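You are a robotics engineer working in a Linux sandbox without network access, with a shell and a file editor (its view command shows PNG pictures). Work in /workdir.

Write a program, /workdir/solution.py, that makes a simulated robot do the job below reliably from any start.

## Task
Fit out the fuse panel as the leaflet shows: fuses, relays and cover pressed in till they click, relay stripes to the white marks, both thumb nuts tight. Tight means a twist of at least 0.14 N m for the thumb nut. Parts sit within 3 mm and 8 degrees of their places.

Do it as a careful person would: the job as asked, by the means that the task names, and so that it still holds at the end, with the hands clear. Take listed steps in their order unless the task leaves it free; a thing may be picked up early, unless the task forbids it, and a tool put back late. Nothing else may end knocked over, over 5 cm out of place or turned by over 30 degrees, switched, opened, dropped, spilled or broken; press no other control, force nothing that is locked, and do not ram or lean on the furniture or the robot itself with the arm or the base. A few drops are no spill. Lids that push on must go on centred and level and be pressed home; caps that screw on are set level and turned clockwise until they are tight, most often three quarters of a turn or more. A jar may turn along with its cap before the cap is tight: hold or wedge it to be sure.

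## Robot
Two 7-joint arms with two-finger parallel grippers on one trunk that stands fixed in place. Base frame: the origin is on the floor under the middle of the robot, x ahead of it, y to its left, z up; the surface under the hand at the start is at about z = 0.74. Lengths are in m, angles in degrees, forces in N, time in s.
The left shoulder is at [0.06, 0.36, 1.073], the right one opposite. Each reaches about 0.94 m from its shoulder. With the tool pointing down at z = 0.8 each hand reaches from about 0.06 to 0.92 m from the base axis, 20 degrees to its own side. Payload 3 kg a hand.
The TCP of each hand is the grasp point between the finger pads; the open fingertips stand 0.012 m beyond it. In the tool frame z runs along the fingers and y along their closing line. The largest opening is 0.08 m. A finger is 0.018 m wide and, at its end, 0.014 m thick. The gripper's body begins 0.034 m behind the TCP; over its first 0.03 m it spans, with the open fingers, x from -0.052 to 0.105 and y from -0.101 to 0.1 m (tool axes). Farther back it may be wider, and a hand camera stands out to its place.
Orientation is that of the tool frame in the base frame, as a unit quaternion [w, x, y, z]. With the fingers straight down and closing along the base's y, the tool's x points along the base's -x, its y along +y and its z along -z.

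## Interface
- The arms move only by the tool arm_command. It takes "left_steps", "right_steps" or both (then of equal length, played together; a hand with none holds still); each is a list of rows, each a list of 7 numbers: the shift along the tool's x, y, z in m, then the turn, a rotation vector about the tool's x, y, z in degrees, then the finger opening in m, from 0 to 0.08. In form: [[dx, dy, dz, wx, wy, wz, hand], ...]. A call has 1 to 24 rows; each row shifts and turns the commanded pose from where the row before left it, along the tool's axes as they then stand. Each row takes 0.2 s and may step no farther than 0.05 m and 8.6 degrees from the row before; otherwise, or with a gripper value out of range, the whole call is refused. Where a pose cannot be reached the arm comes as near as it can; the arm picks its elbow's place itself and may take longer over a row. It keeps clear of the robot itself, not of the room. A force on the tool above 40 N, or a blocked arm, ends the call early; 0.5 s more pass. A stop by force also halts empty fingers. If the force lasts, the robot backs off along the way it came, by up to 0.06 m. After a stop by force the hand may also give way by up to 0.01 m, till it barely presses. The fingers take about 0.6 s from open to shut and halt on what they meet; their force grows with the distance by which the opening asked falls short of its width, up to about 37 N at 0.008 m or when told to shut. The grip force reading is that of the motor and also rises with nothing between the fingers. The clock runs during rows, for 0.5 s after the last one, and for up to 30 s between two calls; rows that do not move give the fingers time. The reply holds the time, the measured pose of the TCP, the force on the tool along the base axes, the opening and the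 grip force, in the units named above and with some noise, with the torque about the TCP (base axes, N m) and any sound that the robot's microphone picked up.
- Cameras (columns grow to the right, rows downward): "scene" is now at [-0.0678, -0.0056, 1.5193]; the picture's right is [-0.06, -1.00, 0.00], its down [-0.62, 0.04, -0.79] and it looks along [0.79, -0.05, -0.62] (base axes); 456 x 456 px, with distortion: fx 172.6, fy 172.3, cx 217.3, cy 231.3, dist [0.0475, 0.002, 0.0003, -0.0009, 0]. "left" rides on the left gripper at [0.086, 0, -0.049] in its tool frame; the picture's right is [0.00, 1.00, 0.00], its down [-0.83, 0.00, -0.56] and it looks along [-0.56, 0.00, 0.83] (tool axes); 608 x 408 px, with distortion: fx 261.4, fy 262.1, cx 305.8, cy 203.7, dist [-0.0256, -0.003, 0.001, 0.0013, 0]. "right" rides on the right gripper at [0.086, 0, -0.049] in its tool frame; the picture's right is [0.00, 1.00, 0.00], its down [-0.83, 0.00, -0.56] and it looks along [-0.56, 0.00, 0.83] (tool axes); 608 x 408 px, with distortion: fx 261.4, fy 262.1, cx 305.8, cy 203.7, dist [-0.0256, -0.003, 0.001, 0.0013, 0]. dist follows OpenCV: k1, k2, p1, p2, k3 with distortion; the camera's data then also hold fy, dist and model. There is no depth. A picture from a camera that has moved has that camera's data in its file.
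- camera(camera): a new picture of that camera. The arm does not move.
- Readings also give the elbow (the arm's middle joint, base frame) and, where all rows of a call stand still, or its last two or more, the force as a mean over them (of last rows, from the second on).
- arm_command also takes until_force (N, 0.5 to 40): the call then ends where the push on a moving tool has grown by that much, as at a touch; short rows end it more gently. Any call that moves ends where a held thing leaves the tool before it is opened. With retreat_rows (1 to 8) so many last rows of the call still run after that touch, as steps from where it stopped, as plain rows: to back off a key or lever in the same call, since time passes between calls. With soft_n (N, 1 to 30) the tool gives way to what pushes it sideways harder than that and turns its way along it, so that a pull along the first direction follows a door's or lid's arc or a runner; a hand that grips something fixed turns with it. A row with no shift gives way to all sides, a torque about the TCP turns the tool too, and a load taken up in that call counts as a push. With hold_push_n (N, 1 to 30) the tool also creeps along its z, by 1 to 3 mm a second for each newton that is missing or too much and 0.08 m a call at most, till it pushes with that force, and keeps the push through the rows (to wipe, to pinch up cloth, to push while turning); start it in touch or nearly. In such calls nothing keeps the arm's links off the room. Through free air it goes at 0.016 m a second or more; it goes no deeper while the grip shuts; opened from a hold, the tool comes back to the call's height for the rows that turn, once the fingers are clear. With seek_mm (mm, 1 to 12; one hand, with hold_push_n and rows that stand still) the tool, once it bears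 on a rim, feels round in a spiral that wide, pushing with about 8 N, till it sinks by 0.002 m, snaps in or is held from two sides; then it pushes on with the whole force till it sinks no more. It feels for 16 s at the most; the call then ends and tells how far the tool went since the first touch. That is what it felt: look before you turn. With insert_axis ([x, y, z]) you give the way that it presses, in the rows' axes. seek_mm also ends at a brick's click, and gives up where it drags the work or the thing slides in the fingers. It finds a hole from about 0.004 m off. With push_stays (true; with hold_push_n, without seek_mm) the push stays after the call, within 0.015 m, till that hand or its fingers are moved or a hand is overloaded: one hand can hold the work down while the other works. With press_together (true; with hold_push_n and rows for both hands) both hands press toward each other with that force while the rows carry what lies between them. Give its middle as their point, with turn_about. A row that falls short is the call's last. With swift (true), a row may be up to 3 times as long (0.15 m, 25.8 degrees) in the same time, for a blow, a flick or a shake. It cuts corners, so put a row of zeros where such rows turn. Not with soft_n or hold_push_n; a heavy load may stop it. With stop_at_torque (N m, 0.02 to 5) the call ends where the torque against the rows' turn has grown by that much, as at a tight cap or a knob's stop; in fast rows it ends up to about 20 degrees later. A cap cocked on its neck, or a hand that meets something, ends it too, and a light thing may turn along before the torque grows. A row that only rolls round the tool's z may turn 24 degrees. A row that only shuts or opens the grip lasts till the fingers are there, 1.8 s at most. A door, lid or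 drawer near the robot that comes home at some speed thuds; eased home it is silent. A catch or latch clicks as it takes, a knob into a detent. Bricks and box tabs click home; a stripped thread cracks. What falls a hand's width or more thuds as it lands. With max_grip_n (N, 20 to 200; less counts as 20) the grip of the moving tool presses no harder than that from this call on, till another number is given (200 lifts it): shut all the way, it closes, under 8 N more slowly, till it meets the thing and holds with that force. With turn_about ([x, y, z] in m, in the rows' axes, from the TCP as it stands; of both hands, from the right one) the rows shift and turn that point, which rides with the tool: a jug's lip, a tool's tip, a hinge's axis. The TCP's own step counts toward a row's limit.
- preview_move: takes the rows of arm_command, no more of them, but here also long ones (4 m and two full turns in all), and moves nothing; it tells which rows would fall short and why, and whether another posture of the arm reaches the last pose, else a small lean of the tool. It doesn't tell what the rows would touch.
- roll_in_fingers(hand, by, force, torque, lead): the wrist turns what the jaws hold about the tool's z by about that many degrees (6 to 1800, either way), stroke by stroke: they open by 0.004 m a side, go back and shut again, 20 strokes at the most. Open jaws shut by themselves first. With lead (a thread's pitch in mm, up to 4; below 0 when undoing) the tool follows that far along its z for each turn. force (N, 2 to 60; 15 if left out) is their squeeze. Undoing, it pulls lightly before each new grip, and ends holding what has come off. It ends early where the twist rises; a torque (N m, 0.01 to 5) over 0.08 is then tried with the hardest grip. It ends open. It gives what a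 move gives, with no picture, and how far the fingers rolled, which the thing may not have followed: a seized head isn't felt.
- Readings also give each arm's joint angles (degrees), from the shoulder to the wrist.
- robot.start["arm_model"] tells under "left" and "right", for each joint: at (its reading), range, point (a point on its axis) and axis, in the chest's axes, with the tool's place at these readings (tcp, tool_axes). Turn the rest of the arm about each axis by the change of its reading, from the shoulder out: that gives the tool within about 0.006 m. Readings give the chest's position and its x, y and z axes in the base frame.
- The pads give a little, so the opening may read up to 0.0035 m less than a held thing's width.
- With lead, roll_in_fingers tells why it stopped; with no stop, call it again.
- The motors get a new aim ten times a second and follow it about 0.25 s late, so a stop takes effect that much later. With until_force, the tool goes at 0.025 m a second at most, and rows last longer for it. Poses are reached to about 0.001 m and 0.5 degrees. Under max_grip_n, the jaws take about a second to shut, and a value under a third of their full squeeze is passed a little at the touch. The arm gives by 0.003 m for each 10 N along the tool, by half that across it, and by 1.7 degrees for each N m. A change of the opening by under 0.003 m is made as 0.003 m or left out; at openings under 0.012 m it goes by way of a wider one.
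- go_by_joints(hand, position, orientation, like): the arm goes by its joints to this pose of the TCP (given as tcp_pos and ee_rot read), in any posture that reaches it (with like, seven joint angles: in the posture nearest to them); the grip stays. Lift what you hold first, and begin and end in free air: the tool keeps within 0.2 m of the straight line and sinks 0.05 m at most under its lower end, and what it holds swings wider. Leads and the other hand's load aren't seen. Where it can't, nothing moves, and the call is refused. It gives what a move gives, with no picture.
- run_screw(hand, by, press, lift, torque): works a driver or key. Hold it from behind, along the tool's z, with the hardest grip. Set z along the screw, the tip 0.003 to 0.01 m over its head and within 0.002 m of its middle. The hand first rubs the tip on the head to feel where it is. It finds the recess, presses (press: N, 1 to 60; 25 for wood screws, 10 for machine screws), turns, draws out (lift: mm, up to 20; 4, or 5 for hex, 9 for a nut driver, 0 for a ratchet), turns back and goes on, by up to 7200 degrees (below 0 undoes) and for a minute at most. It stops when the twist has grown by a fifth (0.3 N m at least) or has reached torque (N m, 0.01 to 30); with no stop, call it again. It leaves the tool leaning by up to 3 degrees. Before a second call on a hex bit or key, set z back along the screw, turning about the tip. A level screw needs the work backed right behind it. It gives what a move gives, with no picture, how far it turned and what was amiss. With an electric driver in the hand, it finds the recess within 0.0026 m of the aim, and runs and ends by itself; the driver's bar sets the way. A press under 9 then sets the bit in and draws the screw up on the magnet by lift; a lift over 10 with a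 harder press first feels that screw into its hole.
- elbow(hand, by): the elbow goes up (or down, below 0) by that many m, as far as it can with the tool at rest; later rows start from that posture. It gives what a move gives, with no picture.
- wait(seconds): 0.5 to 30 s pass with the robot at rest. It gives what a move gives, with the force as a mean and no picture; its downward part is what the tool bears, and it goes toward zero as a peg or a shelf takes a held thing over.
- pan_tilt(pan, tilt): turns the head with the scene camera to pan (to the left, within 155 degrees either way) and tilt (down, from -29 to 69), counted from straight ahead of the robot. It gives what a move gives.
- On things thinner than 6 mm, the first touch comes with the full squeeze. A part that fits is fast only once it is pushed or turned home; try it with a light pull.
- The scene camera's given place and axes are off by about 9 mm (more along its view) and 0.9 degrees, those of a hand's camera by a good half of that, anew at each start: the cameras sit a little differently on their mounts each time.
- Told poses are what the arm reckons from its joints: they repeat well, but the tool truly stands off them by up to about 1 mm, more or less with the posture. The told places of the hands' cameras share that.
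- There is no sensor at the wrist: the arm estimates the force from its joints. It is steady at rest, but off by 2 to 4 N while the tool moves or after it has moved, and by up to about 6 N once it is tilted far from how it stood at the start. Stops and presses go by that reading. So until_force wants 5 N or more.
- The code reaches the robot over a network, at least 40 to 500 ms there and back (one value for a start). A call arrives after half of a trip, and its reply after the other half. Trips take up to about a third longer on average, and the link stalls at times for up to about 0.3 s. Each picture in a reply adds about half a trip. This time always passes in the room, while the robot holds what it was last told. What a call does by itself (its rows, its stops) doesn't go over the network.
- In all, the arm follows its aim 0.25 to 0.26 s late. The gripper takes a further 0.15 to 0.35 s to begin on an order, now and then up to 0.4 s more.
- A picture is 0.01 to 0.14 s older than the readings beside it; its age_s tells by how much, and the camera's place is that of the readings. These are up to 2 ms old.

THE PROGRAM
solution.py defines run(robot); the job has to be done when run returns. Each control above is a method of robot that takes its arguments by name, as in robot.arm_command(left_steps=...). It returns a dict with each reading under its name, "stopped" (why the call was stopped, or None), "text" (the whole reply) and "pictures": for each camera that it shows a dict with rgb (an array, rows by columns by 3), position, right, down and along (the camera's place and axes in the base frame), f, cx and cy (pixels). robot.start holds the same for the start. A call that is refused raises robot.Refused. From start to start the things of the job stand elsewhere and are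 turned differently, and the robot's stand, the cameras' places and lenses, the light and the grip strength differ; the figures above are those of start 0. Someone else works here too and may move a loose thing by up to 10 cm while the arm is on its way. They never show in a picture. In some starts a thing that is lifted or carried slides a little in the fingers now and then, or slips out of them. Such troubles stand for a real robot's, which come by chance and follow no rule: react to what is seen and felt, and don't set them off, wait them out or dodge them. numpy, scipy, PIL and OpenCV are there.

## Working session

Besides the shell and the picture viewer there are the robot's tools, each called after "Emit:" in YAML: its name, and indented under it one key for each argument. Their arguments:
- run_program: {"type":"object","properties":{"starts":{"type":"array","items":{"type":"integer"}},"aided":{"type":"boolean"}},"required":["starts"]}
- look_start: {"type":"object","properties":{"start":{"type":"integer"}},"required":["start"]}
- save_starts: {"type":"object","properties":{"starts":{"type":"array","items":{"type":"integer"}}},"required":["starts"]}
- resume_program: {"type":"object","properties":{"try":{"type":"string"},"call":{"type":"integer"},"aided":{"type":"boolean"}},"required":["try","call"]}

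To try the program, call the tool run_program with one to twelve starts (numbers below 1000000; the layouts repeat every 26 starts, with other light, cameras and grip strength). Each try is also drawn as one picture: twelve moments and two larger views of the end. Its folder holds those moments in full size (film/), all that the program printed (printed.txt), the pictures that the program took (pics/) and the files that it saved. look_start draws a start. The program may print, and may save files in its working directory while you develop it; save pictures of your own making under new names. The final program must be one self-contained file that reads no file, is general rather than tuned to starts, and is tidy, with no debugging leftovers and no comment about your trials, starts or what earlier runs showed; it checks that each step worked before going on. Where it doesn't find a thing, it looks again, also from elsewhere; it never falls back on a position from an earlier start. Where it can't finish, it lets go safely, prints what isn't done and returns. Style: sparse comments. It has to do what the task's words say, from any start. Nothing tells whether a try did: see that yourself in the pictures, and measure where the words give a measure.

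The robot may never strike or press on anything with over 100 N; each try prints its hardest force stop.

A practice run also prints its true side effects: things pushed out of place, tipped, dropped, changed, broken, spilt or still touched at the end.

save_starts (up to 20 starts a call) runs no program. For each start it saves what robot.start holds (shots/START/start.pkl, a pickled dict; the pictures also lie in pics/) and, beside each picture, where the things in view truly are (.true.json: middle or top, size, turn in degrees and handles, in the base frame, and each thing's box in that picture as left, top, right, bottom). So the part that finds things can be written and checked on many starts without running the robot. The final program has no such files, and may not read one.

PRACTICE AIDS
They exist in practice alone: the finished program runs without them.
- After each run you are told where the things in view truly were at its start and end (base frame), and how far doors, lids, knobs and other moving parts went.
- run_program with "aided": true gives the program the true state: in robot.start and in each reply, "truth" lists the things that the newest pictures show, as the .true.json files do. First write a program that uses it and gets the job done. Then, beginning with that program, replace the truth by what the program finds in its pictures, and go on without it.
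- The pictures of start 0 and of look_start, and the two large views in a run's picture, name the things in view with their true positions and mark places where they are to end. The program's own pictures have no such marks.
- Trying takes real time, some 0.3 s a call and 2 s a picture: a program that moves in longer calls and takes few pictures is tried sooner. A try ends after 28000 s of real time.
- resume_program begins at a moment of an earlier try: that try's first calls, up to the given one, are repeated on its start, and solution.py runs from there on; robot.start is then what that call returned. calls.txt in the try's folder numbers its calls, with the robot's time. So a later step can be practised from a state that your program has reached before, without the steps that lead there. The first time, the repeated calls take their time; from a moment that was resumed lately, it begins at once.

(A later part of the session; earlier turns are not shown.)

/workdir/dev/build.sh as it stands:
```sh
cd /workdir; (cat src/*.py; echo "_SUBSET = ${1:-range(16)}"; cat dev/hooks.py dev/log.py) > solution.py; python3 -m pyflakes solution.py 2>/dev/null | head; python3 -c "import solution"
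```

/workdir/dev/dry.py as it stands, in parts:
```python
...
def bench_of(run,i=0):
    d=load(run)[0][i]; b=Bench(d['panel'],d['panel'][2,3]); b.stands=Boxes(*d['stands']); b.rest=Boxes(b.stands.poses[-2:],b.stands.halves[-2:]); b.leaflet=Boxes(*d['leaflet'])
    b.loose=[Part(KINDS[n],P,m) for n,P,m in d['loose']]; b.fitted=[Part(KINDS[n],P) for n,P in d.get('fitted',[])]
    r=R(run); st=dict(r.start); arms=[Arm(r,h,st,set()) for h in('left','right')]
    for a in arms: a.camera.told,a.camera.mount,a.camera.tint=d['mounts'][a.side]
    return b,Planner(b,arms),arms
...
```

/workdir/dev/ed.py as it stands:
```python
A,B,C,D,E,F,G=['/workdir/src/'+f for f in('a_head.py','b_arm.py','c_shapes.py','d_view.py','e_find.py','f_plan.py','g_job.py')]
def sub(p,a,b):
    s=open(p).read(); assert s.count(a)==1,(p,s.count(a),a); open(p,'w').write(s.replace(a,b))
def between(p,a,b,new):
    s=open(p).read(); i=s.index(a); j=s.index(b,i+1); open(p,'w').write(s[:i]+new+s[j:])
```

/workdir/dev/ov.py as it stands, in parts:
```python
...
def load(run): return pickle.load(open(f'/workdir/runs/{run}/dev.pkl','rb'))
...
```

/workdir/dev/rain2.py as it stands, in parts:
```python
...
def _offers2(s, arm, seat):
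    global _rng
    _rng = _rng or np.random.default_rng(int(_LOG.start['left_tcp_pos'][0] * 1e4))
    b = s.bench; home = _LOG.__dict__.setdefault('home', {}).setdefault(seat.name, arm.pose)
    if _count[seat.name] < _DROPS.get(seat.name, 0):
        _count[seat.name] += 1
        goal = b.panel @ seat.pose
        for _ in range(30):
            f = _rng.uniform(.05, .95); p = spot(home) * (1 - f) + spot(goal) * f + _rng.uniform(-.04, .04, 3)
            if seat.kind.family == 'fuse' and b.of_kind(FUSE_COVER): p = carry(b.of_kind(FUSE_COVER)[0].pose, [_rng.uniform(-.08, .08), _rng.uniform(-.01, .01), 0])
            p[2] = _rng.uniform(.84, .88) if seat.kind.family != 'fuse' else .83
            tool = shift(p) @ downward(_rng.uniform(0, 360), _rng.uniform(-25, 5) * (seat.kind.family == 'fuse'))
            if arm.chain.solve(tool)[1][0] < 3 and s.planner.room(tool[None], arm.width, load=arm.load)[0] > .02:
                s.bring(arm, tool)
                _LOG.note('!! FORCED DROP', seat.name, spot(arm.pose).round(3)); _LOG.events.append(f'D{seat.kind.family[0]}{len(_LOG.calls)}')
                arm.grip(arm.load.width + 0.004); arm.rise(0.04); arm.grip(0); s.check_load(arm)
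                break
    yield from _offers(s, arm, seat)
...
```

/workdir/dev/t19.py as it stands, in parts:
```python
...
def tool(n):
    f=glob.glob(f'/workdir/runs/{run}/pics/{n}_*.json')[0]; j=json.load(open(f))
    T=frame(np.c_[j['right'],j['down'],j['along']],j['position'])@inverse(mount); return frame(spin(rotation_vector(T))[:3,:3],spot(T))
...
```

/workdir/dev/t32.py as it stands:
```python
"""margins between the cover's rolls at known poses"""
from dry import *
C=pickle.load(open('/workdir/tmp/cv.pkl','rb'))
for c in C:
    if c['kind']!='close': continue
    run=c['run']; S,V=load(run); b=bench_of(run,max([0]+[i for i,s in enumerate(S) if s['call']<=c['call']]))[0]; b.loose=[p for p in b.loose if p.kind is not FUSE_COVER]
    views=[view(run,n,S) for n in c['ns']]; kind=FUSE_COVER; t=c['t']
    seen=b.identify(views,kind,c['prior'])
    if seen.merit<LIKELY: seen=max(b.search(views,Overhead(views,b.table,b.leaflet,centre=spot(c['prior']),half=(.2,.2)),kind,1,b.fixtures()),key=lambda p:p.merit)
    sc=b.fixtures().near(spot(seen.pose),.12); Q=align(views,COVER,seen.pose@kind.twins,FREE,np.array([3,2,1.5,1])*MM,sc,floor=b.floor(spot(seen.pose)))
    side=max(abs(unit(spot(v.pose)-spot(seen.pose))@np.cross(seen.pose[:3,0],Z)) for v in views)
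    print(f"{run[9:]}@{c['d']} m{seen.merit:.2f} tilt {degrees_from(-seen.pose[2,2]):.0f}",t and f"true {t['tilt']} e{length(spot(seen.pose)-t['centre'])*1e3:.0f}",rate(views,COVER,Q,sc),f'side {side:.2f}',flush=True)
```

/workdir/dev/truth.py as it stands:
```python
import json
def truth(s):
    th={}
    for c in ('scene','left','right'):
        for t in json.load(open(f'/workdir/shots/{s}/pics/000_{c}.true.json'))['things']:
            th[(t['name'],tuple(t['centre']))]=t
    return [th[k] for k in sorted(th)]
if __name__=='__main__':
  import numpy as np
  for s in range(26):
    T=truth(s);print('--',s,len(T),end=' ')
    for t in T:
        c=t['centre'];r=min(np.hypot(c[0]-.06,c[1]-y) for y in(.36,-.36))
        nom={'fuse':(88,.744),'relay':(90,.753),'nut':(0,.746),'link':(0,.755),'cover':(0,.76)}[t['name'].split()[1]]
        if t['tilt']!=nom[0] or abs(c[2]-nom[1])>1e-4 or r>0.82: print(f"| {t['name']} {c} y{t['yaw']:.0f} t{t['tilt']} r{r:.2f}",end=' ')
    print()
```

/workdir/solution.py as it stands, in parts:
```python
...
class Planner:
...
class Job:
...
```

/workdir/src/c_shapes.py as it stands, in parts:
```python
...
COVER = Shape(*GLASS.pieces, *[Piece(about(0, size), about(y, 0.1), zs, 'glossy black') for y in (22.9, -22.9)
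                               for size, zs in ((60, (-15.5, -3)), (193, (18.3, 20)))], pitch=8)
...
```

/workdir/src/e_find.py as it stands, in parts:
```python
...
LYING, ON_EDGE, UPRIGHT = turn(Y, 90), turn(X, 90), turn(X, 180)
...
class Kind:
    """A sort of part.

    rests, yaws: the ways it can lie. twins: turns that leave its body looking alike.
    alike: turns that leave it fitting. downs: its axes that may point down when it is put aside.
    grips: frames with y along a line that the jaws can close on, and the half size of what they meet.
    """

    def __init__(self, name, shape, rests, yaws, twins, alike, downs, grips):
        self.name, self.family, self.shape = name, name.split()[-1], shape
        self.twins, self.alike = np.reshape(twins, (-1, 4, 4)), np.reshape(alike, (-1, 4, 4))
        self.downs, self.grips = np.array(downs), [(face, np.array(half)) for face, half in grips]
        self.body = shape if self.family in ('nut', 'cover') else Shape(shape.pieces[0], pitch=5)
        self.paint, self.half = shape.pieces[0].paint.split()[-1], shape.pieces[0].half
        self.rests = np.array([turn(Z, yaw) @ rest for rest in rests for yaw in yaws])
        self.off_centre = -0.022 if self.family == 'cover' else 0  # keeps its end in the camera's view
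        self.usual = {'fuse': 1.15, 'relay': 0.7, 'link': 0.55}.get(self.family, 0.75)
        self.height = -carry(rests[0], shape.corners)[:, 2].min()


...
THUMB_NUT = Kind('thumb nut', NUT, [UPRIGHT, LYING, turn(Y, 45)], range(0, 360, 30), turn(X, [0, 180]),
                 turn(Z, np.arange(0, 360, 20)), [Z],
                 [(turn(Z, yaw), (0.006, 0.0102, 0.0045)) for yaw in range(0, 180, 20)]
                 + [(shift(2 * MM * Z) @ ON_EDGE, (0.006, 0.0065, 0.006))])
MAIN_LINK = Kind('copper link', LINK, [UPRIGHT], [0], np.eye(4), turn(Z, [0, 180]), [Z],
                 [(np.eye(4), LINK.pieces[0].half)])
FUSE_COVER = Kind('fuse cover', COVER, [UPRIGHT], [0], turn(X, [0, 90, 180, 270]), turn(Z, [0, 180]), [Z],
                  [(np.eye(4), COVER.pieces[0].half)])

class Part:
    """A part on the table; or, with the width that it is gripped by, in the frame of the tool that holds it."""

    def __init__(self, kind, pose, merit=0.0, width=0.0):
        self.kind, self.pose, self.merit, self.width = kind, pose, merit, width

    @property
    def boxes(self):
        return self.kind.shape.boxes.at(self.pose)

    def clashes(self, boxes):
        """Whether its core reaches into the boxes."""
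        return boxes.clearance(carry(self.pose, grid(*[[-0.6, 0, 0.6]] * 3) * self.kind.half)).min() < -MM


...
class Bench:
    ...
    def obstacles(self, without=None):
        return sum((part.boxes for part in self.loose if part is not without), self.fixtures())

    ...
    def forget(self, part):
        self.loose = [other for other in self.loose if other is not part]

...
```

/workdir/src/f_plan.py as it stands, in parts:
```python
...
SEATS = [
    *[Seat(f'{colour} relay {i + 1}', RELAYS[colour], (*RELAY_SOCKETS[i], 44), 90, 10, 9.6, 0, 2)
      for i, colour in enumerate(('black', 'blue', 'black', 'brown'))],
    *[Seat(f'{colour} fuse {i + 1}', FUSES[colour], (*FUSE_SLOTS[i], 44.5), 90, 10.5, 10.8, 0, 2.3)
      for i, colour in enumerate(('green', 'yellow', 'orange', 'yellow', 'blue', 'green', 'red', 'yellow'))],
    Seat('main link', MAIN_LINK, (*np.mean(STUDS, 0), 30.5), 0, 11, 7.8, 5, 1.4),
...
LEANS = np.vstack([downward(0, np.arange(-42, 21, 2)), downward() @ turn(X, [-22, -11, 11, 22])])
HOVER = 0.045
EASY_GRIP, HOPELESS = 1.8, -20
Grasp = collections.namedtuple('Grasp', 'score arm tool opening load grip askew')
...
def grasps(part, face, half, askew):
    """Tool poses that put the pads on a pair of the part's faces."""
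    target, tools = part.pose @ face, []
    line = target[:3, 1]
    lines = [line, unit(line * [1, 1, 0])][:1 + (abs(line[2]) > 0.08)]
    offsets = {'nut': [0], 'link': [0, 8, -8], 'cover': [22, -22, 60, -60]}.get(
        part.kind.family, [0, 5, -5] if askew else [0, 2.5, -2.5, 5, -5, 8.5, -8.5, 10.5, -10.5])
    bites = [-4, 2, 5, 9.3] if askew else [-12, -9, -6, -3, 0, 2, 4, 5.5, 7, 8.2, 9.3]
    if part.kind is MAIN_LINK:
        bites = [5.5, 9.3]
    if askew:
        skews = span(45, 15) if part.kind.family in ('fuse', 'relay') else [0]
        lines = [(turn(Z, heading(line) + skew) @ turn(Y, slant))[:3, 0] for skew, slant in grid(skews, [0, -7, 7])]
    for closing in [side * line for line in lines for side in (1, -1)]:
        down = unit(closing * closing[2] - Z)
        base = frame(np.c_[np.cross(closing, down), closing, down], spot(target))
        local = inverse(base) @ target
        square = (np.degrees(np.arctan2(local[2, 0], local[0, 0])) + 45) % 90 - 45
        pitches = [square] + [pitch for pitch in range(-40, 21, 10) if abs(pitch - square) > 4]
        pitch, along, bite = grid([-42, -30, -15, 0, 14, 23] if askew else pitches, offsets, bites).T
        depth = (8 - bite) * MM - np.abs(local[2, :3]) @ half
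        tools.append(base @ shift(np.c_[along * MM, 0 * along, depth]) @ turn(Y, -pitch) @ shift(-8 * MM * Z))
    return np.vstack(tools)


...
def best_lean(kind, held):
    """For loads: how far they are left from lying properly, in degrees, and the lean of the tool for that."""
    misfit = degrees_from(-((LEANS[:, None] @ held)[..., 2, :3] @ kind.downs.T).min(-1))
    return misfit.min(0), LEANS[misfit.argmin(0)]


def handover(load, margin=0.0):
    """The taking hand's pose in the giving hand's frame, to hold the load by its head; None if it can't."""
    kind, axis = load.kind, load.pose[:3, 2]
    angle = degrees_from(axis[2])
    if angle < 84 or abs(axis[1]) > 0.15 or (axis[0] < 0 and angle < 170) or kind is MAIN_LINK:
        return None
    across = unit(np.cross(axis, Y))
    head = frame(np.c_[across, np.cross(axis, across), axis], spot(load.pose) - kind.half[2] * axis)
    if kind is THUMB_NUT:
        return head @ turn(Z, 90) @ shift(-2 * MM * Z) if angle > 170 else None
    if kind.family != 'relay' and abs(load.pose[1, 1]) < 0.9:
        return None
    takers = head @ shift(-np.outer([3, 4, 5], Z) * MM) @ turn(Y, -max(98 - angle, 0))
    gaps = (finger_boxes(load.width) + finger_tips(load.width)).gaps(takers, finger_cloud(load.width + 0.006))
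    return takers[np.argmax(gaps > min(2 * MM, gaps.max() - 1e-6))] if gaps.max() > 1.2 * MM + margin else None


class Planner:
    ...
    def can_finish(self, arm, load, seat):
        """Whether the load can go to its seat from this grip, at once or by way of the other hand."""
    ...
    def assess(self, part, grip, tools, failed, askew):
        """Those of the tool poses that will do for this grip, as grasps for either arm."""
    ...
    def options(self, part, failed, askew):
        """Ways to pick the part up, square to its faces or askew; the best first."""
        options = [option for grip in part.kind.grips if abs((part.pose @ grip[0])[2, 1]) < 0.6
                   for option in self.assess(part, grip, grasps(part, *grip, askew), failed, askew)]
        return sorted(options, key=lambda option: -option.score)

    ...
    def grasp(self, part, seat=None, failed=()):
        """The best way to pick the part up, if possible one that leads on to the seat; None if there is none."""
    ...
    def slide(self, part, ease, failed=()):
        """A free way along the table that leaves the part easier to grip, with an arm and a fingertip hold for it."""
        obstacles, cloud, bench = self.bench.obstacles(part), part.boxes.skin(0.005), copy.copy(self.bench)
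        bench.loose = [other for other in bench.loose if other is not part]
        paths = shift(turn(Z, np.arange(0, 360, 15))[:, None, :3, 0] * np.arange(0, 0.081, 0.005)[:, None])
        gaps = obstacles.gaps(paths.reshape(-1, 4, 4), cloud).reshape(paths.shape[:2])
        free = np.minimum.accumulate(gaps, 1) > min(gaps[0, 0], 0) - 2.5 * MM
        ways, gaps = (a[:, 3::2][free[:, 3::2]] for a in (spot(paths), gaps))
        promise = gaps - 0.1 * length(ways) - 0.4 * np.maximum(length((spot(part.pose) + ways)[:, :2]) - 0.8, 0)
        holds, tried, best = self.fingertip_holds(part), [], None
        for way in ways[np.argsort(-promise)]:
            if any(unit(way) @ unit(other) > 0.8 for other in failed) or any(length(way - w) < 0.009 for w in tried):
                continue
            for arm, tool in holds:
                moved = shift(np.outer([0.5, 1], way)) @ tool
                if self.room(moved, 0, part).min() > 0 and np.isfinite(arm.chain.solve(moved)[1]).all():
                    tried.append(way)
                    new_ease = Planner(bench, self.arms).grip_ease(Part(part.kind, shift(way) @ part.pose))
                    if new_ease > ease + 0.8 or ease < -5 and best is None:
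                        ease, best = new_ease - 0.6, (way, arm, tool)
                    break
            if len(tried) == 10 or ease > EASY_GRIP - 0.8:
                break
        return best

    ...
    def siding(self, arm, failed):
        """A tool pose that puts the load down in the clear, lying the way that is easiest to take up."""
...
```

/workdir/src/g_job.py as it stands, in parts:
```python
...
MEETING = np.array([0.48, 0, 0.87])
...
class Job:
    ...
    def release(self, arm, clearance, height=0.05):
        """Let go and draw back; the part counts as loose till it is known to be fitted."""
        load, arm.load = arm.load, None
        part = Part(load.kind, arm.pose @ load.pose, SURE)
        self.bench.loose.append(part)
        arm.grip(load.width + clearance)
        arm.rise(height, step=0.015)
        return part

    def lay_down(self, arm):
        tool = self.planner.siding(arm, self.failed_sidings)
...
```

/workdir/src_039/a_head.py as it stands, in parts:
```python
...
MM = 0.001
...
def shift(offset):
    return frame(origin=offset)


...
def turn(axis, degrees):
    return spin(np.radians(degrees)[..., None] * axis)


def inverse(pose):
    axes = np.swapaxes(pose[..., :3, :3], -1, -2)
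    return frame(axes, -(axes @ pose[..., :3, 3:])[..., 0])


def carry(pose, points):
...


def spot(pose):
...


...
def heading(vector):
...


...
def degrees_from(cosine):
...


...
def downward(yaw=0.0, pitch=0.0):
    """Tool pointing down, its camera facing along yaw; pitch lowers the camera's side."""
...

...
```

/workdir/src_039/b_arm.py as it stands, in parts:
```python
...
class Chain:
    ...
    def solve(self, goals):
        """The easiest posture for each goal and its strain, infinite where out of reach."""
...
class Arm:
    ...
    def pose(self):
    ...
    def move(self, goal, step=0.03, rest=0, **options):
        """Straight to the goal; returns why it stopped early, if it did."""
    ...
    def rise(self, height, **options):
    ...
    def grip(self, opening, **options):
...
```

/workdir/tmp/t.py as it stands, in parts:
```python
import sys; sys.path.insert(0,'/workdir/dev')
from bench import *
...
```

```bash
cd /workdir; dev/py dev/t30.py; grep -n -E ">> (drag|pick|inspect|survey)|SETBACK|FORCED|grasp|<< inspect" runs/039_start3/trace.txt | sed -n 1,75p | cut -c1-200 | grep -v fuse | head -50
```

```text
038_start14 nut@150 s-1.3 way75 stand0 off1; nut@170 s-0.4 way75 stand0 off2
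038_start2 nut@76 s-2.3 way65 stand3 off1
038_start20 nut@164 s-3.0 way75 stand0 off1
038_start23 nut@150 s-2.9 way75 stand3 off2
038_start5 nut@126 s0.4 way65 stand3 off9
039_start13 link@314 s-4.6 way15 stand3 off7; link@336 s-1.1 way75 stand3 off74
039_start3 link@276 s-5.3 way75 stand3 off69
1:[0] >> survey 
119:[82] >> inspect <copper link m1.15 [599.6, -243.4, 755.6] z[-0.0, 0.0, -1.0] x[0.03, -1.0, -0.0] w0.0>
127:[89] << inspect  = <copper link m1.55 [599.7, -243.3, 755.1] z[-0.0, -0.0, -1.0] x[0.02, -1.0, 0.0] w0.0>
141:[96]    grasp G(s2.3 right T([599.7, -243.3, 762.0] yaw91 tilt0) open34 <copper link m0.00 [0.0, 0.0, 6.9] z[-0.0, -0.0, 1.0] x[1.0, -0.0, 0.0] w20.0>)
142:[96] >> pick <copper link m1.55 [599.7, -243.3, 755.1] z[-0.0, -0.0, -1.0] x[0.02, -1.0, 0.0] w0.0> G(s2.3 right T([599.7, -243.3, 762.0] yaw91 tilt0) open34 <copper link m0.00 [0.0, 0.0, 6.9] z[-
158:[108] !! FORCED DROP main link [ 0.615 -0.211  0.855]
162:[111] !! SETBACK in lay_link right main link : it slipped out of the fingers
166:[112] >> inspect <copper link m0.00 [614.9, -211.0, 768.0] z[-0.0, 0.0, -1.0] x[0.26, -0.97, -0.0] w0.0>
180:[125] << inspect  = <copper link m0.71 [610.0, -192.0, 747.7] z[0.03, -0.05, -1.0] x[0.37, -0.93, 0.06] w0.0>
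194:[132]    grasp G(s1.3 right T([605.9, -181.6, 756.7] yaw-87 tilt8) open42 <copper link m0.00 [-11.6, 3.9, 7.4] z[-0.17, 0.1, 0.98] x[-0.93, 0.3, -0.19] w28.3>)
195:[132] >> pick <copper link m0.71 [610.0, -192.0, 747.7] z[0.03, -0.05, -1.0] x[0.37, -0.93, 0.06] w0.0> G(s1.3 right T([605.9, -181.6, 756.7] yaw-87 tilt8) open42 <copper link m0.00 [-11.6, 3.9, 7
217:[148] >> inspect <copper link m0.65 [421.4, 110.6, 746.1] z[-0.09, 0.05, -1.0] x[0.21, 0.98, 0.03] w0.0>
225:[155] << inspect  = <copper link m1.62 [423.5, 107.4, 741.2] z[0.0, -0.0, -1.0] x[0.49, 0.87, 0.0] w0.0>
239:[162]    grasp G(s0.4 left T([423.5, 107.4, 751.5] yaw-119 tilt0) open34 <copper link m0.00 [-0.0, 0.0, 10.3] z[-0.0, 0.0, 1.0] x[1.0, 0.0, 0.0] w20.0>)
240:[162] >> drag <copper link m1.62 [423.5, 107.4, 741.2] z[0.0, -0.0, -1.0] x[0.49, 0.87, 0.0] w0.0> [14.49, 3.88, 0.0] left T([423.5, 107.4, 754.5] yaw-90 tilt0)
250:[169] >> inspect <copper link m1.62 [437.8, 110.8, 741.2] z[0.0, -0.0, -1.0] x[0.49, 0.87, 0.0] w0.0>
258:[176] << inspect  = <copper link m1.87 [436.6, 111.3, 741.9] z[0.0, 0.0, -1.0] x[0.49, 0.87, 0.0] w0.0>
271:[182]    grasp G(s2.3 left T([436.6, 111.3, 752.6] yaw-119 tilt0) open34 <copper link m0.00 [-0.0, 0.0, 10.7] z[0.0, 0.0, 1.0] x[1.0, 0.0, -0.0] w20.0>)
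272:[182] >> pick <copper link m1.87 [436.6, 111.3, 741.9] z[0.0, 0.0, -1.0] x[0.49, 0.87, 0.0] w0.0> G(s2.3 left T([436.6, 111.3, 752.6] yaw-119 tilt0) open34 <copper link m0.00 [-0.0, 0.0, 10.7] z[0
287:[193] !! FORCED DROP main link [ 0.687 -0.125  0.871]
291:[196] !! SETBACK in lay_link left main link : it slipped out of the fingers
295:[197] >> inspect <copper link m0.00 [686.4, -124.9, 797.0] z[-0.0, -0.0, -1.0] x[-0.89, -0.46, 0.0] w0.0>
302:[203] >> survey 
366:[263] >> inspect <copper link m0.90 [656.8, -268.6, 745.9] z[-0.04, -0.05, -1.0] x[1.0, -0.04, -0.04] w0.0>
373:[269] << inspect  = <copper link m1.19 [657.1, -269.2, 745.0] z[-0.0, 0.06, -1.0] x[1.0, -0.06, -0.01] w0.0>
387:[276]    grasp G(s-5.3 right T([663.7, -270.2, 755.8] yaw-4 tilt11) open34 <copper link m0.00 [8.4, 0.0, 9.5] z[0.18, 0.0, 0.98] x[-0.98, 0.0, 0.18] w20.0>)
388:[276] >> drag <copper link m1.19 [657.1, -269.2, 745.0] z[-0.0, 0.06, -1.0] x[1.0, -0.06, -0.01] w0.0> [-19.41, -72.44, 0.0] right T([646.7, -269.3, 761.6] yaw90 tilt15)
399:[284] >> inspect <copper link m1.19 [638.1, -339.9, 745.0] z[-0.0, 0.06, -1.0] x[1.0, -0.06, -0.01] w0.0>
407:[291] << inspect  = <copper link m0.75 [638.4, -339.1, 745.2] z[0.0, 0.06, -1.0] x[1.0, -0.01, 0.0] w0.0>
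421:[298]    grasp G(s1.7 right T([629.0, -339.6, 755.8] yaw-1 tilt10) open34 <copper link m0.00 [-7.4, 0.0, 12.2] z[0.17, 0.0, 0.99] x[-0.99, 0.0, 0.17] w20.0>)
422:[298] >> pick <copper link m0.75 [638.4, -339.1, 745.2] z[0.0, 0.06, -1.0] x[1.0, -0.01, 0.0] w0.0> G(s1.7 right T([629.0, -339.6, 755.8] yaw-1 tilt10) open34 <copper link m0.00 [-7.4, 0.0, 12.2] 
438:[312] !! SETBACK in pick <copper link m0.75 [638.4, -339.1, 745.2] z[0.0, 0.06, -1.0] x[1.0, -0.01, 0.0] w0.0> G(s1.7 right T([629.0, -339.6, 755.8] yaw-1 tilt10) open34 <copper link m0.00 [-7.4, 
442:[313] >> inspect <copper link m0.75 [638.4, -339.1, 745.2] z[0.0, 0.06, -1.0] x[1.0, -0.01, 0.0] w0.0>
450:[320] << inspect  = <copper link m0.61 [643.4, -339.6, 745.2] z[-0.01, 0.05, -1.0] x[1.0, -0.01, -0.01] w0.0>
464:[327]    grasp G(s1.4 right T([634.1, -340.1, 756.1] yaw179 tilt10) open34 <copper link m0.00 [7.3, 0.0, 12.4] z[-0.18, -0.0, 0.98] x[0.98, -0.0, 0.18] w20.0>)
465:[327] >> pick <copper link m0.61 [643.4, -339.6, 745.2] z[-0.01, 0.05, -1.0] x[1.0, -0.01, -0.01] w0.0> G(s1.4 right T([634.1, -340.1, 756.1] yaw179 tilt10) open34 <copper link m0.00 [7.3, 0.0, 12
481:[341] !! SETBACK in pick <copper link m0.61 [643.4, -339.6, 745.2] z[-0.01, 0.05, -1.0] x[1.0, -0.01, -0.01] w0.0> G(s1.4 right T([634.1, -340.1, 756.1] yaw179 tilt10) open34 <copper link m0.00 [7
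485:[342] >> inspect <copper link m0.61 [643.4, -339.6, 745.2] z[-0.01, 0.05, -1.0] x[1.0, -0.01, -0.01] w0.0>
493:[349] << inspect  = <copper link m0.77 [646.8, -339.7, 744.9] z[0.01, 0.08, -1.0] x[1.0, -0.02, 0.01] w0.0>
507:[356]    grasp G(s-0.2 right T([638.7, -340.4, 755.8] yaw-1 tilt5) open34 <copper link m0.00 [-8.0, 0.0, 11.0] z[-0.0, 0.0, 1.0] x[-1.0, 0.0, -0.0] w20.0>)
508:[356] >> drag <copper link m0.77 [646.8, -339.7, 744.9] z[0.01, 0.08, -1.0] x[1.0, -0.02, 0.01] w0.0> [-0.0, -45.0, 0.0] right T([646.8, -339.8, 758.3] yaw75 tilt0)
519:[364] >> inspect <copper link m0.77 [647.5, -383.9, 744.9] z[0.01, 0.08, -1.0] x[1.0, -0.02, 0.01] w0.0>
527:[371] << inspect  = <copper link m0.84 [648.0, -383.2, 745.6] z[-0.02, 0.05, -1.0] x[1.0, 0.07, -0.01] w0.0>
541:[378]    grasp G(s2.5 right T([648.2, -383.7, 756.8] yaw4 tilt3) open34 <copper link m0.00 [-0.0, 0.0, 11.2] z[0.0, 0.0, 1.0] x[-1.0, 0.0, 0.0] w20.0>)
542:[378] >> pick <copper link m0.84 [648.0, -383.2, 745.6] z[-0.02, 0.05, -1.0] x[1.0, 0.07, -0.01] w0.0> G(s2.5 right T([648.2, -383.7, 756.8] yaw4 tilt3) open34 <copper link m0.00 [-0.0, 0.0, 11.2]
558:[392] !! SETBACK in pick <copper link m0.84 [648.0, -383.2, 745.6] z[-0.02, 0.05, -1.0] x[1.0, 0.07, -0.01] w0.0> G(s2.5 right T([648.2, -383.7, 756.8] yaw4 tilt3) open34 <copper link m0.00 [-0.0,
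562:[393] >> inspect <copper link m0.84 [648.0, -383.2, 745.6] z[-0.02, 0.05, -1.0] x[1.0, 0.07, -0.01] w0.0>
570:[400] << inspect  = <copper link m0.92 [650.3, -383.1, 745.2] z[-0.0, 0.03, -1.0] x[1.0, 0.06, 0.0] w0.0>
584:[407]    grasp G(s2.6 right T([650.3, -383.4, 756.0] yaw-177 tilt2) open34 <copper link m0.00 [-0.0, 0.0, 10.8] z[0.0, -0.0, 1.0] x[1.0, -0.0, -0.0] w20.0>)
585:[407] >> pick <copper link m0.92 [650.3, -383.1, 745.2] z[-0.0, 0.03, -1.0] x[1.0, 0.06, 0.0] w0.0> G(s2.6 right T([650.3, -383.4, 756.0] yaw-177 tilt2) open34 <copper link m0.00 [-0.0, 0.0, 10.8]
```

```bash
cd /workdir; cat > tmp/e1.py <<'E'
import sys; sys.path.insert(0,'/workdir/dev')
from ed import *
sub(E,"{'fuse': 1.15, 'relay': 0.7, 'link': 0.55}.get(self.family, 0.75)","{'fuse': 1.15, 'relay': 0.7, 'nut': 0.75, 'link': 0.55, 'cover': 0.65}[self.family]")
between(E,"FUSE_COVER = Kind(","\n\nclass Part:",'''FUSE_COVER = Kind('fuse cover', COVER, [UPRIGHT], [0], turn(X, [0, 90, 180, 270]), turn(Z, [0, 180]), [Z, -1.01 * Z],
                  [(np.eye(4), COVER.pieces[0].half)]
                  + [(shift(side * 0.0195 * Y) @ ON_EDGE, (0.0965, 0.02, 0.006)) for side in (1, -1)])
''')
sub(E,"downs: its axes that may point down when it is put aside.","downs: its axes that may point down when it is put aside;\n    the longer one is preferred.")
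sub(F,"HOVER = 0.045\n","TIPPING = downward() @ turn(X, [-40, 40])  # enough to tip the cover off its side onto its top\nHOVER = 0.045\n")
sub(F,"""    misfit = degrees_from(-((LEANS[:, None] @ held)[..., 2, :3] @ kind.downs.T).min(-1))
    return misfit.min(0), LEANS[misfit.argmin(0)]
""","""    leans = np.vstack([LEANS, TIPPING]) if kind is FUSE_COVER else LEANS
    fit = -((leans[:, None] @ held)[..., 2, :3] @ kind.downs.T).min(-1)
    return degrees_from(fit.max(0)), leans[fit.argmax(0)]
""")
sub(F,"'link': [0, 8, -8], 'cover'","'link': [0, 8, -8, 22, -22, 33, -33], 'cover'")
sub(F,"""    if kind is THUMB_NUT:
        return head @ turn(Z, 90) @ shift(-2 * MM * Z) if angle > 170 else None
""","""    if kind is THUMB_NUT:
        return head @ turn(Z, 90) @ shift(-2 * MM * Z) if angle > 170 else None
    if kind is FUSE_COVER:
        return head @ shift([-kind.off_centre, 0, -MM]) if angle > 170 else None
""")
sub(F,"""        options = [option for grip in part.kind.grips if abs((part.pose @ grip[0])[2, 1]) < 0.6
                   for option in self.assess(part, grip, grasps(part, *grip, askew), failed, askew)]
""","""        grips = [grip for grip in part.kind.grips if abs((part.pose @ grip[0])[2, 1]) < 0.6
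                 and part.pose[2, :3] @ spot(grip[0]) > -0.01]
        options = [option for grip in grips
                   for option in self.assess(part, grip, grasps(part, *grip, askew), failed, askew)]
""")
sub(F,"""        gaps = obstacles.gaps(paths.reshape(-1, 4, 4), cloud).reshape(paths.shape[:2])
""","""        cloud = np.vstack([cloud, cloud + 0.006 * Z]) if part.kind is MAIN_LINK else cloud  # it can't go under things
        gaps = obstacles.gaps(paths.reshape(-1, 4, 4), cloud).reshape(paths.shape[:2])
""")
sub(G,"""        arm.grip(load.width + clearance)
        arm.rise(height, step=0.015)
""","""        arm.grip(load.width + clearance)
        if abs(arm.pose[2, 1]) > 0.5:  # one finger is under it
            arm.move(arm.pose @ shift(-0.03 * Z), step=0.015)
        arm.rise(height, step=0.015)
""")
E
python3 tmp/e1.py
cat > dev/t33.py <<'E'
"""planner on odd cover poses and links in the rack"""
from dry import *
def fm(g): return g and f"s{g.score:.1f} {g.arm.side} tilt{degrees_from(-g.tool[2,2]):.0f} askew{g.askew} load{np.round(spot(g.load.pose)*1e3,1)} z{g.load.pose[:3,2]} open{g.opening*1e3:.0f}"
b,pl,arms=bench_of('039_start11',0); b.loose=[p for p in b.loose if p.kind is not FUSE_COVER]; seat=SEATS[-1]
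for name,R,h in (('upright',UPRIGHT,.02),('side',turn(X,90),.0225),('side2',turn(X,-90),.0225),('over',np.eye(4),.02)):
  for x,y,yaw in ((.56,.44,23),(.46,0,90),(.75,.45,120)):
    p=Part(FUSE_COVER,shift([x,y,b.table+h])@turn(Z,yaw)@R,1); b.loose.append(p); t0=time.time(); g=pl.grasp(p,seat)
    print(name,x,y,fm(g),'finish',g and pl.can_finish(g.arm,g.load,seat),f'{time.time()-t0:.1f}s')
    if g and name[:4]=='side':
        b.forget(p); g.arm.load=g.load; T=pl.siding(g.arm,[]); P=T@g.load.pose; g.arm.load=None
        print('    siding',spot(T),'strain',g.arm.chain.solve(T)[1],'cover z',P[:3,2],'lowest',(carry(P,COVER.corners)[:,2].min()-b.table)*1e3)
    if g and name=='over' and (rel:=handover(g.load)) is not None:
        giver=g.arm; spread=degrees_from(rel[2,2]); G=shift(MEETING+(spread-98)*.8*MM*Z)@turn(X,-giver.sign*(spread/2-4))@downward(-90*giver.sign)
        print('    strains',giver.chain.solve(G)[1],arms[giver is arms[0]].chain.solve(np.array([G@rel,G@rel@shift(-.07*Z)]))[1],'x',G[:3,0],(G@rel)[:3,0])
    b.forget(p)
for run,P in (('039_start3',shift([.6571,-.2692,.745])@turn(Z,-3.4)@UPRIGHT),):
    b,pl,arms=bench_of(run,0); b.loose=[p for p in b.loose if p.kind is not MAIN_LINK]; p=Part(MAIN_LINK,P,1); b.loose.append(p)
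    rack=b.stands.poses[3]; print('rack',spot(rack),heading(rack[:3,0]))
    for P in [P]+[shift(b.table*Z)@shift(spot(rack)*[1,1,0])@turn(Z,heading(rack[:3,0])+a)@shift([d,e,.0054])@UPRIGHT for a in(0,90) for d in(0,12,25,40) for e in(0,4)]:
        p.pose=P; g=pl.grasp(p,SEATS[12]); s=g.score if g else HOPELESS; plan=s<.5 and pl.slide(p,s)
        print(np.round(spot(inverse(rack)@P)*1e3),fm(g),'slide',plan and np.round(plan[0]*1e3))
E
dev/py dev/t33.py
```

```text
upright 0.56 0.44 s3.8 left tilt0 askewFalse load[-22.   0.  22.] z[0. 0. 1.] open60 finish True 0.3s
upright 0.46 0 s3.8 right tilt0 askewFalse load[-22.   0.  17.] z[0. 0. 1.] open60 finish True 0.5s
upright 0.75 0.45 s3.8 left tilt0 askewFalse load[-22.   0.  22.] z[0. 0. 1.] open60 finish True 0.3s
side 0.56 0.44 s0.5 left tilt0 askewFalse load[-22.    0.   22.5] z[ 0. -1.  0.] open54 finish False 1.2s
    siding [ 0.4  -0.02  0.79] strain [0.1] cover z [-0.77  0.    0.64] lowest 1.0000000000000009
side 0.46 0 s0.5 right tilt0 askewTrue load[-22.    0.   21.5] z[ 0. -1. -0.] open54 finish False 1.7s
    siding [ 0.4  -0.02  0.79] strain [0.75] cover z [-0.77  0.    0.64] lowest 1.0000000000000009
side 0.75 0.45 s0.5 left tilt0 askewTrue load[-22.    0.   27.5] z[-0.  1. -0.] open54 finish False 1.2s
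    siding [0.42 0.06 0.79] strain [0.62] cover z [-0.77  0.    0.64] lowest 1.0000000000000009
side2 0.56 0.44 s0.5 left tilt0 askewFalse load[-22.    0.   22.5] z[-0.  1. -0.] open54 finish False 1.1s
    siding [0.42 0.16 0.79] strain [0.16] cover z [-0.66  0.38  0.64] lowest 1.0000000000000009
side2 0.46 0 s0.5 right tilt0 askewTrue load[-22.    0.   27.5] z[-0.  1. -0.] open54 finish False 1.6s
    siding [0.42 0.   0.79] strain [0.09] cover z [-0.77  0.    0.64] lowest 1.0000000000000009
side2 0.75 0.45 s0.5 left tilt0 askewTrue load[-22.    0.   21.5] z[-0. -1. -0.] open54 finish False 1.1s
    siding [ 0.4  -0.02  0.79] strain [0.1] cover z [-0.77  0.    0.64] lowest 1.0000000000000009
over 0.56 0.44 s3.8 left tilt0 askewFalse load[-22.   0.  22.] z[ 0.  0. -1.] open60 finish True 0.3s
    strains [0.98] [0.92 0.79] x [-0.    0.07 -1.  ] [-0.    0.07 -1.  ]
over 0.46 0 s3.8 right tilt0 askewFalse load[-22.   0.  17.] z[ 0.  0. -1.] open60 finish True 0.4s
    strains [0.98] [0.93 0.79] x [-0.   -0.07 -1.  ] [-0.   -0.07 -1.  ]
over 0.75 0.45 s3.8 left tilt0 askewFalse load[-22.   0.  22.] z[ 0.  0. -1.] open60 finish True 0.3s
    strains [0.98] [0.92 0.79] x [-0.    0.07 -1.  ] [-0.    0.07 -1.  ]
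rack [ 0.7  -0.27  0.74] -90.22840459032399
[  3. -38.   3.] s1.4 right tilt4 askewTrue load[29.2  0.1  8.3] z[ 0.06 -0.    1.  ] open38 slide False
[-0.  0.  3.] s1.1 right tilt0 askewFalse load[ 0.   0.  10.7] z[-0. -0.  1.] open34 slide False
[  -0. 4000.    3.] None slide None
[12000.     0.     3.] None slide None
[12000.  4000.     3.] None slide None
[25000.     0.     4.] None slide None
[25000.  4000.     4.] None slide None
[40000.     0.     4.] None slide None
[40000.  4000.     4.] None slide None
[-0.  0.  3.] s1.1 right tilt0 askewFalse load[ 0.   0.  10.7] z[-0.  0.  1.] open34 slide False
[-4000.     0.     3.] None slide None
[   -0. 12000.     3.] None slide None
[-4000. 12000.     3.] None slide None
[   -0. 25000.     3.] None slide None
[-4000. 25000.     3.] None slide None
[   -0. 40000.     3.] None slide None
[-4000. 40000.     3.] None slide None
```

```bash
cd /workdir; sed -i 's/shift(\[d,e,.0054\])/shift([d*MM,e*MM,.0054])/; s/^for name,R,h in (.*/for name,R,h in ():/' dev/t33.py; dev/py dev/t33.py; cat dev/held.py | head -30
```

```text
rack [ 0.7  -0.27  0.74] -90.22840459032399
[  3. -38.   3.] s1.4 right tilt4 askewTrue load[29.2  0.1  8.3] z[ 0.06 -0.    1.  ] open38 slide False
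[-0.  0.  3.] s1.1 right tilt0 askewFalse load[ 0.   0.  10.7] z[-0. -0.  1.] open34 slide False
[-0.  4.  3.] s1.1 right tilt0 askewFalse load[ 0.   0.  10.7] z[-0. -0.  1.] open34 slide False
[12.  0.  3.] s1.0 right tilt0 askewFalse load[ 8.   0.  10.7] z[-0. -0.  1.] open34 slide False
[12.  4.  3.] s1.0 right tilt0 askewFalse load[ 8.   0.  10.7] z[-0. -0.  1.] open34 slide False
[25.  0.  3.] s0.8 right tilt0 askewTrue load[22.  -0.  10.7] z[-0.  0.  1.] open34 slide False
[25.  4.  3.] s0.8 right tilt0 askewTrue load[22.   0.  10.7] z[-0.  0.  1.] open34 slide False
[40.  0.  3.] s2.0 right tilt0 askewFalse load[-33.    0.   10.7] z[-0. -0.  1.] open34 slide False
[40.  4.  3.] s2.0 right tilt0 askewFalse load[-33.    0.   10.7] z[-0. -0.  1.] open34 slide False
[-0.  0.  3.] s1.1 right tilt0 askewFalse load[ 0.   0.  10.7] z[-0.  0.  1.] open34 slide False
[-4.  0.  3.] s1.1 right tilt0 askewFalse load[ 0.   0.  10.7] z[-0.  0.  1.] open34 slide False
[-0. 12.  3.] s1.0 right tilt0 askewFalse load[-8.   0.  10.7] z[-0.  0.  1.] open34 slide False
[-4. 12.  3.] s1.0 right tilt0 askewFalse load[-8.   0.  10.7] z[-0.  0.  1.] open34 slide False
[-0. 25.  3.] s0.8 right tilt0 askewFalse load[-22.    0.   10.7] z[-0.  0.  1.] open34 slide False
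[-4. 25.  3.] s0.8 right tilt0 askewFalse load[-22.    0.   10.7] z[-0.  0.  1.] open34 slide False
[-0. 40.  3.] s2.0 right tilt0 askewFalse load[33.   0.  10.7] z[-0.  0.  1.] open34 slide False
[-4. 40.  3.] s2.0 right tilt0 askewFalse load[33.   0.  10.7] z[-0.  0.  1.] open34 slide False
"""held.py runs...: re-run find_held with the logged priors (or free: ignoring the prior's detail)"""
from acc import *
rows=collections.defaultdict(list); bad=[]
for run in sys.argv[1:]:
    for r in records(run):
        if r['name']!='find_held': continue
        k,t,T=r['kind'],r['t'],r['tool']; v=view(run,r['n']); role='give' if r['prior'][2,2]<.7 else 'take' if abs(T[2,2])<.85 else 'seat'
        p=find_held(v,Part(k,r['prior'])); P=T@p.pose
        Pf=align([v],k.shape,P,SLIDING,np.array([1.5,1,.7,.7])*MM,axes=T)[0]
        row=[]
        for Q in(P,Pf,T@r['prior']): row+=[*T[:3,:3].T@(middle(k,Q)-t['centre'])*1e3,degrees_from(-Q[2,2])-t['tilt']]
        rows[role,k.family,run[-2:],r['side'][0]].append(row+[p.merit])
        if np.linalg.norm(row[:3])>2.7 or abs(row[3])>5: bad.append(tile(v,k,[P,T@r['prior']],size=260,text=f"{run[-2:]} {r['n']} {np.round(row[:4]).astype(int)} {p.merit:.1f}"))
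np.set_printoptions(precision=1)
for key in sorted(rows):
    a=np.array(rows[key]); m,s=a.mean(0),a.std(0); print(*key,len(a),'fit',m[:4],s[[0,2,3]],'free',m[[4,6,7]],s[[4,6,7]],'prior',m[[8,10,11]],s[[8,10,11]],'m%.2f'%a[:,12].min())
if bad: sheet(bad[:15],5)
```

```bash
cd /workdir; cat > tmp/e1.py <<'E'
import sys; sys.path.insert(0,'/workdir/dev')
from ed import *
R='/workdir/dev/rain2.py'
sub(R,"""            tool = shift(p) @ downward(_rng.uniform(0, 360), _rng.uniform(-25, 5) * (seat.kind.family == 'fuse'))
""","""            tool = shift(p) @ downward(_rng.uniform(0, 360), _rng.uniform(-25, 5) * (seat.kind.family == 'fuse'))
            if seat.kind is MAIN_LINK:
                rack = b.stands.poses[3] @ turn(Z, 90 * _rng.integers(4)); p = carry(rack, [_rng.uniform(0, .04), 0, 0]); p[2] = .80
                tool = shift(p) @ downward(heading(rack[:3, 0]))
""")
sub(R,"> .02:","> (.01 if seat.kind is MAIN_LINK else .02):")
open(R,'a').write('''_fit_next = Job.fit_next
def _fit_next2(s):
    if len(_LOG.calls) > _CAP:
        _LOG.events.append('CAP'); raise Missing
    return _fit_next(s)
Job.fit_next = _fit_next2
''')
E
python3 tmp/e1.py; sh dev/build.sh "[6,12,15]"; cat dev/rain2.py >> solution.py; cat >> solution.py <<'E'
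_DROPS={'main link':1,'fuse cover':4}; _CAP=800
Job.make_room=lambda s:True; Planner.crowded=lambda s,p:False
E
python3 -c "import solution"
```

```text
(no output)
```

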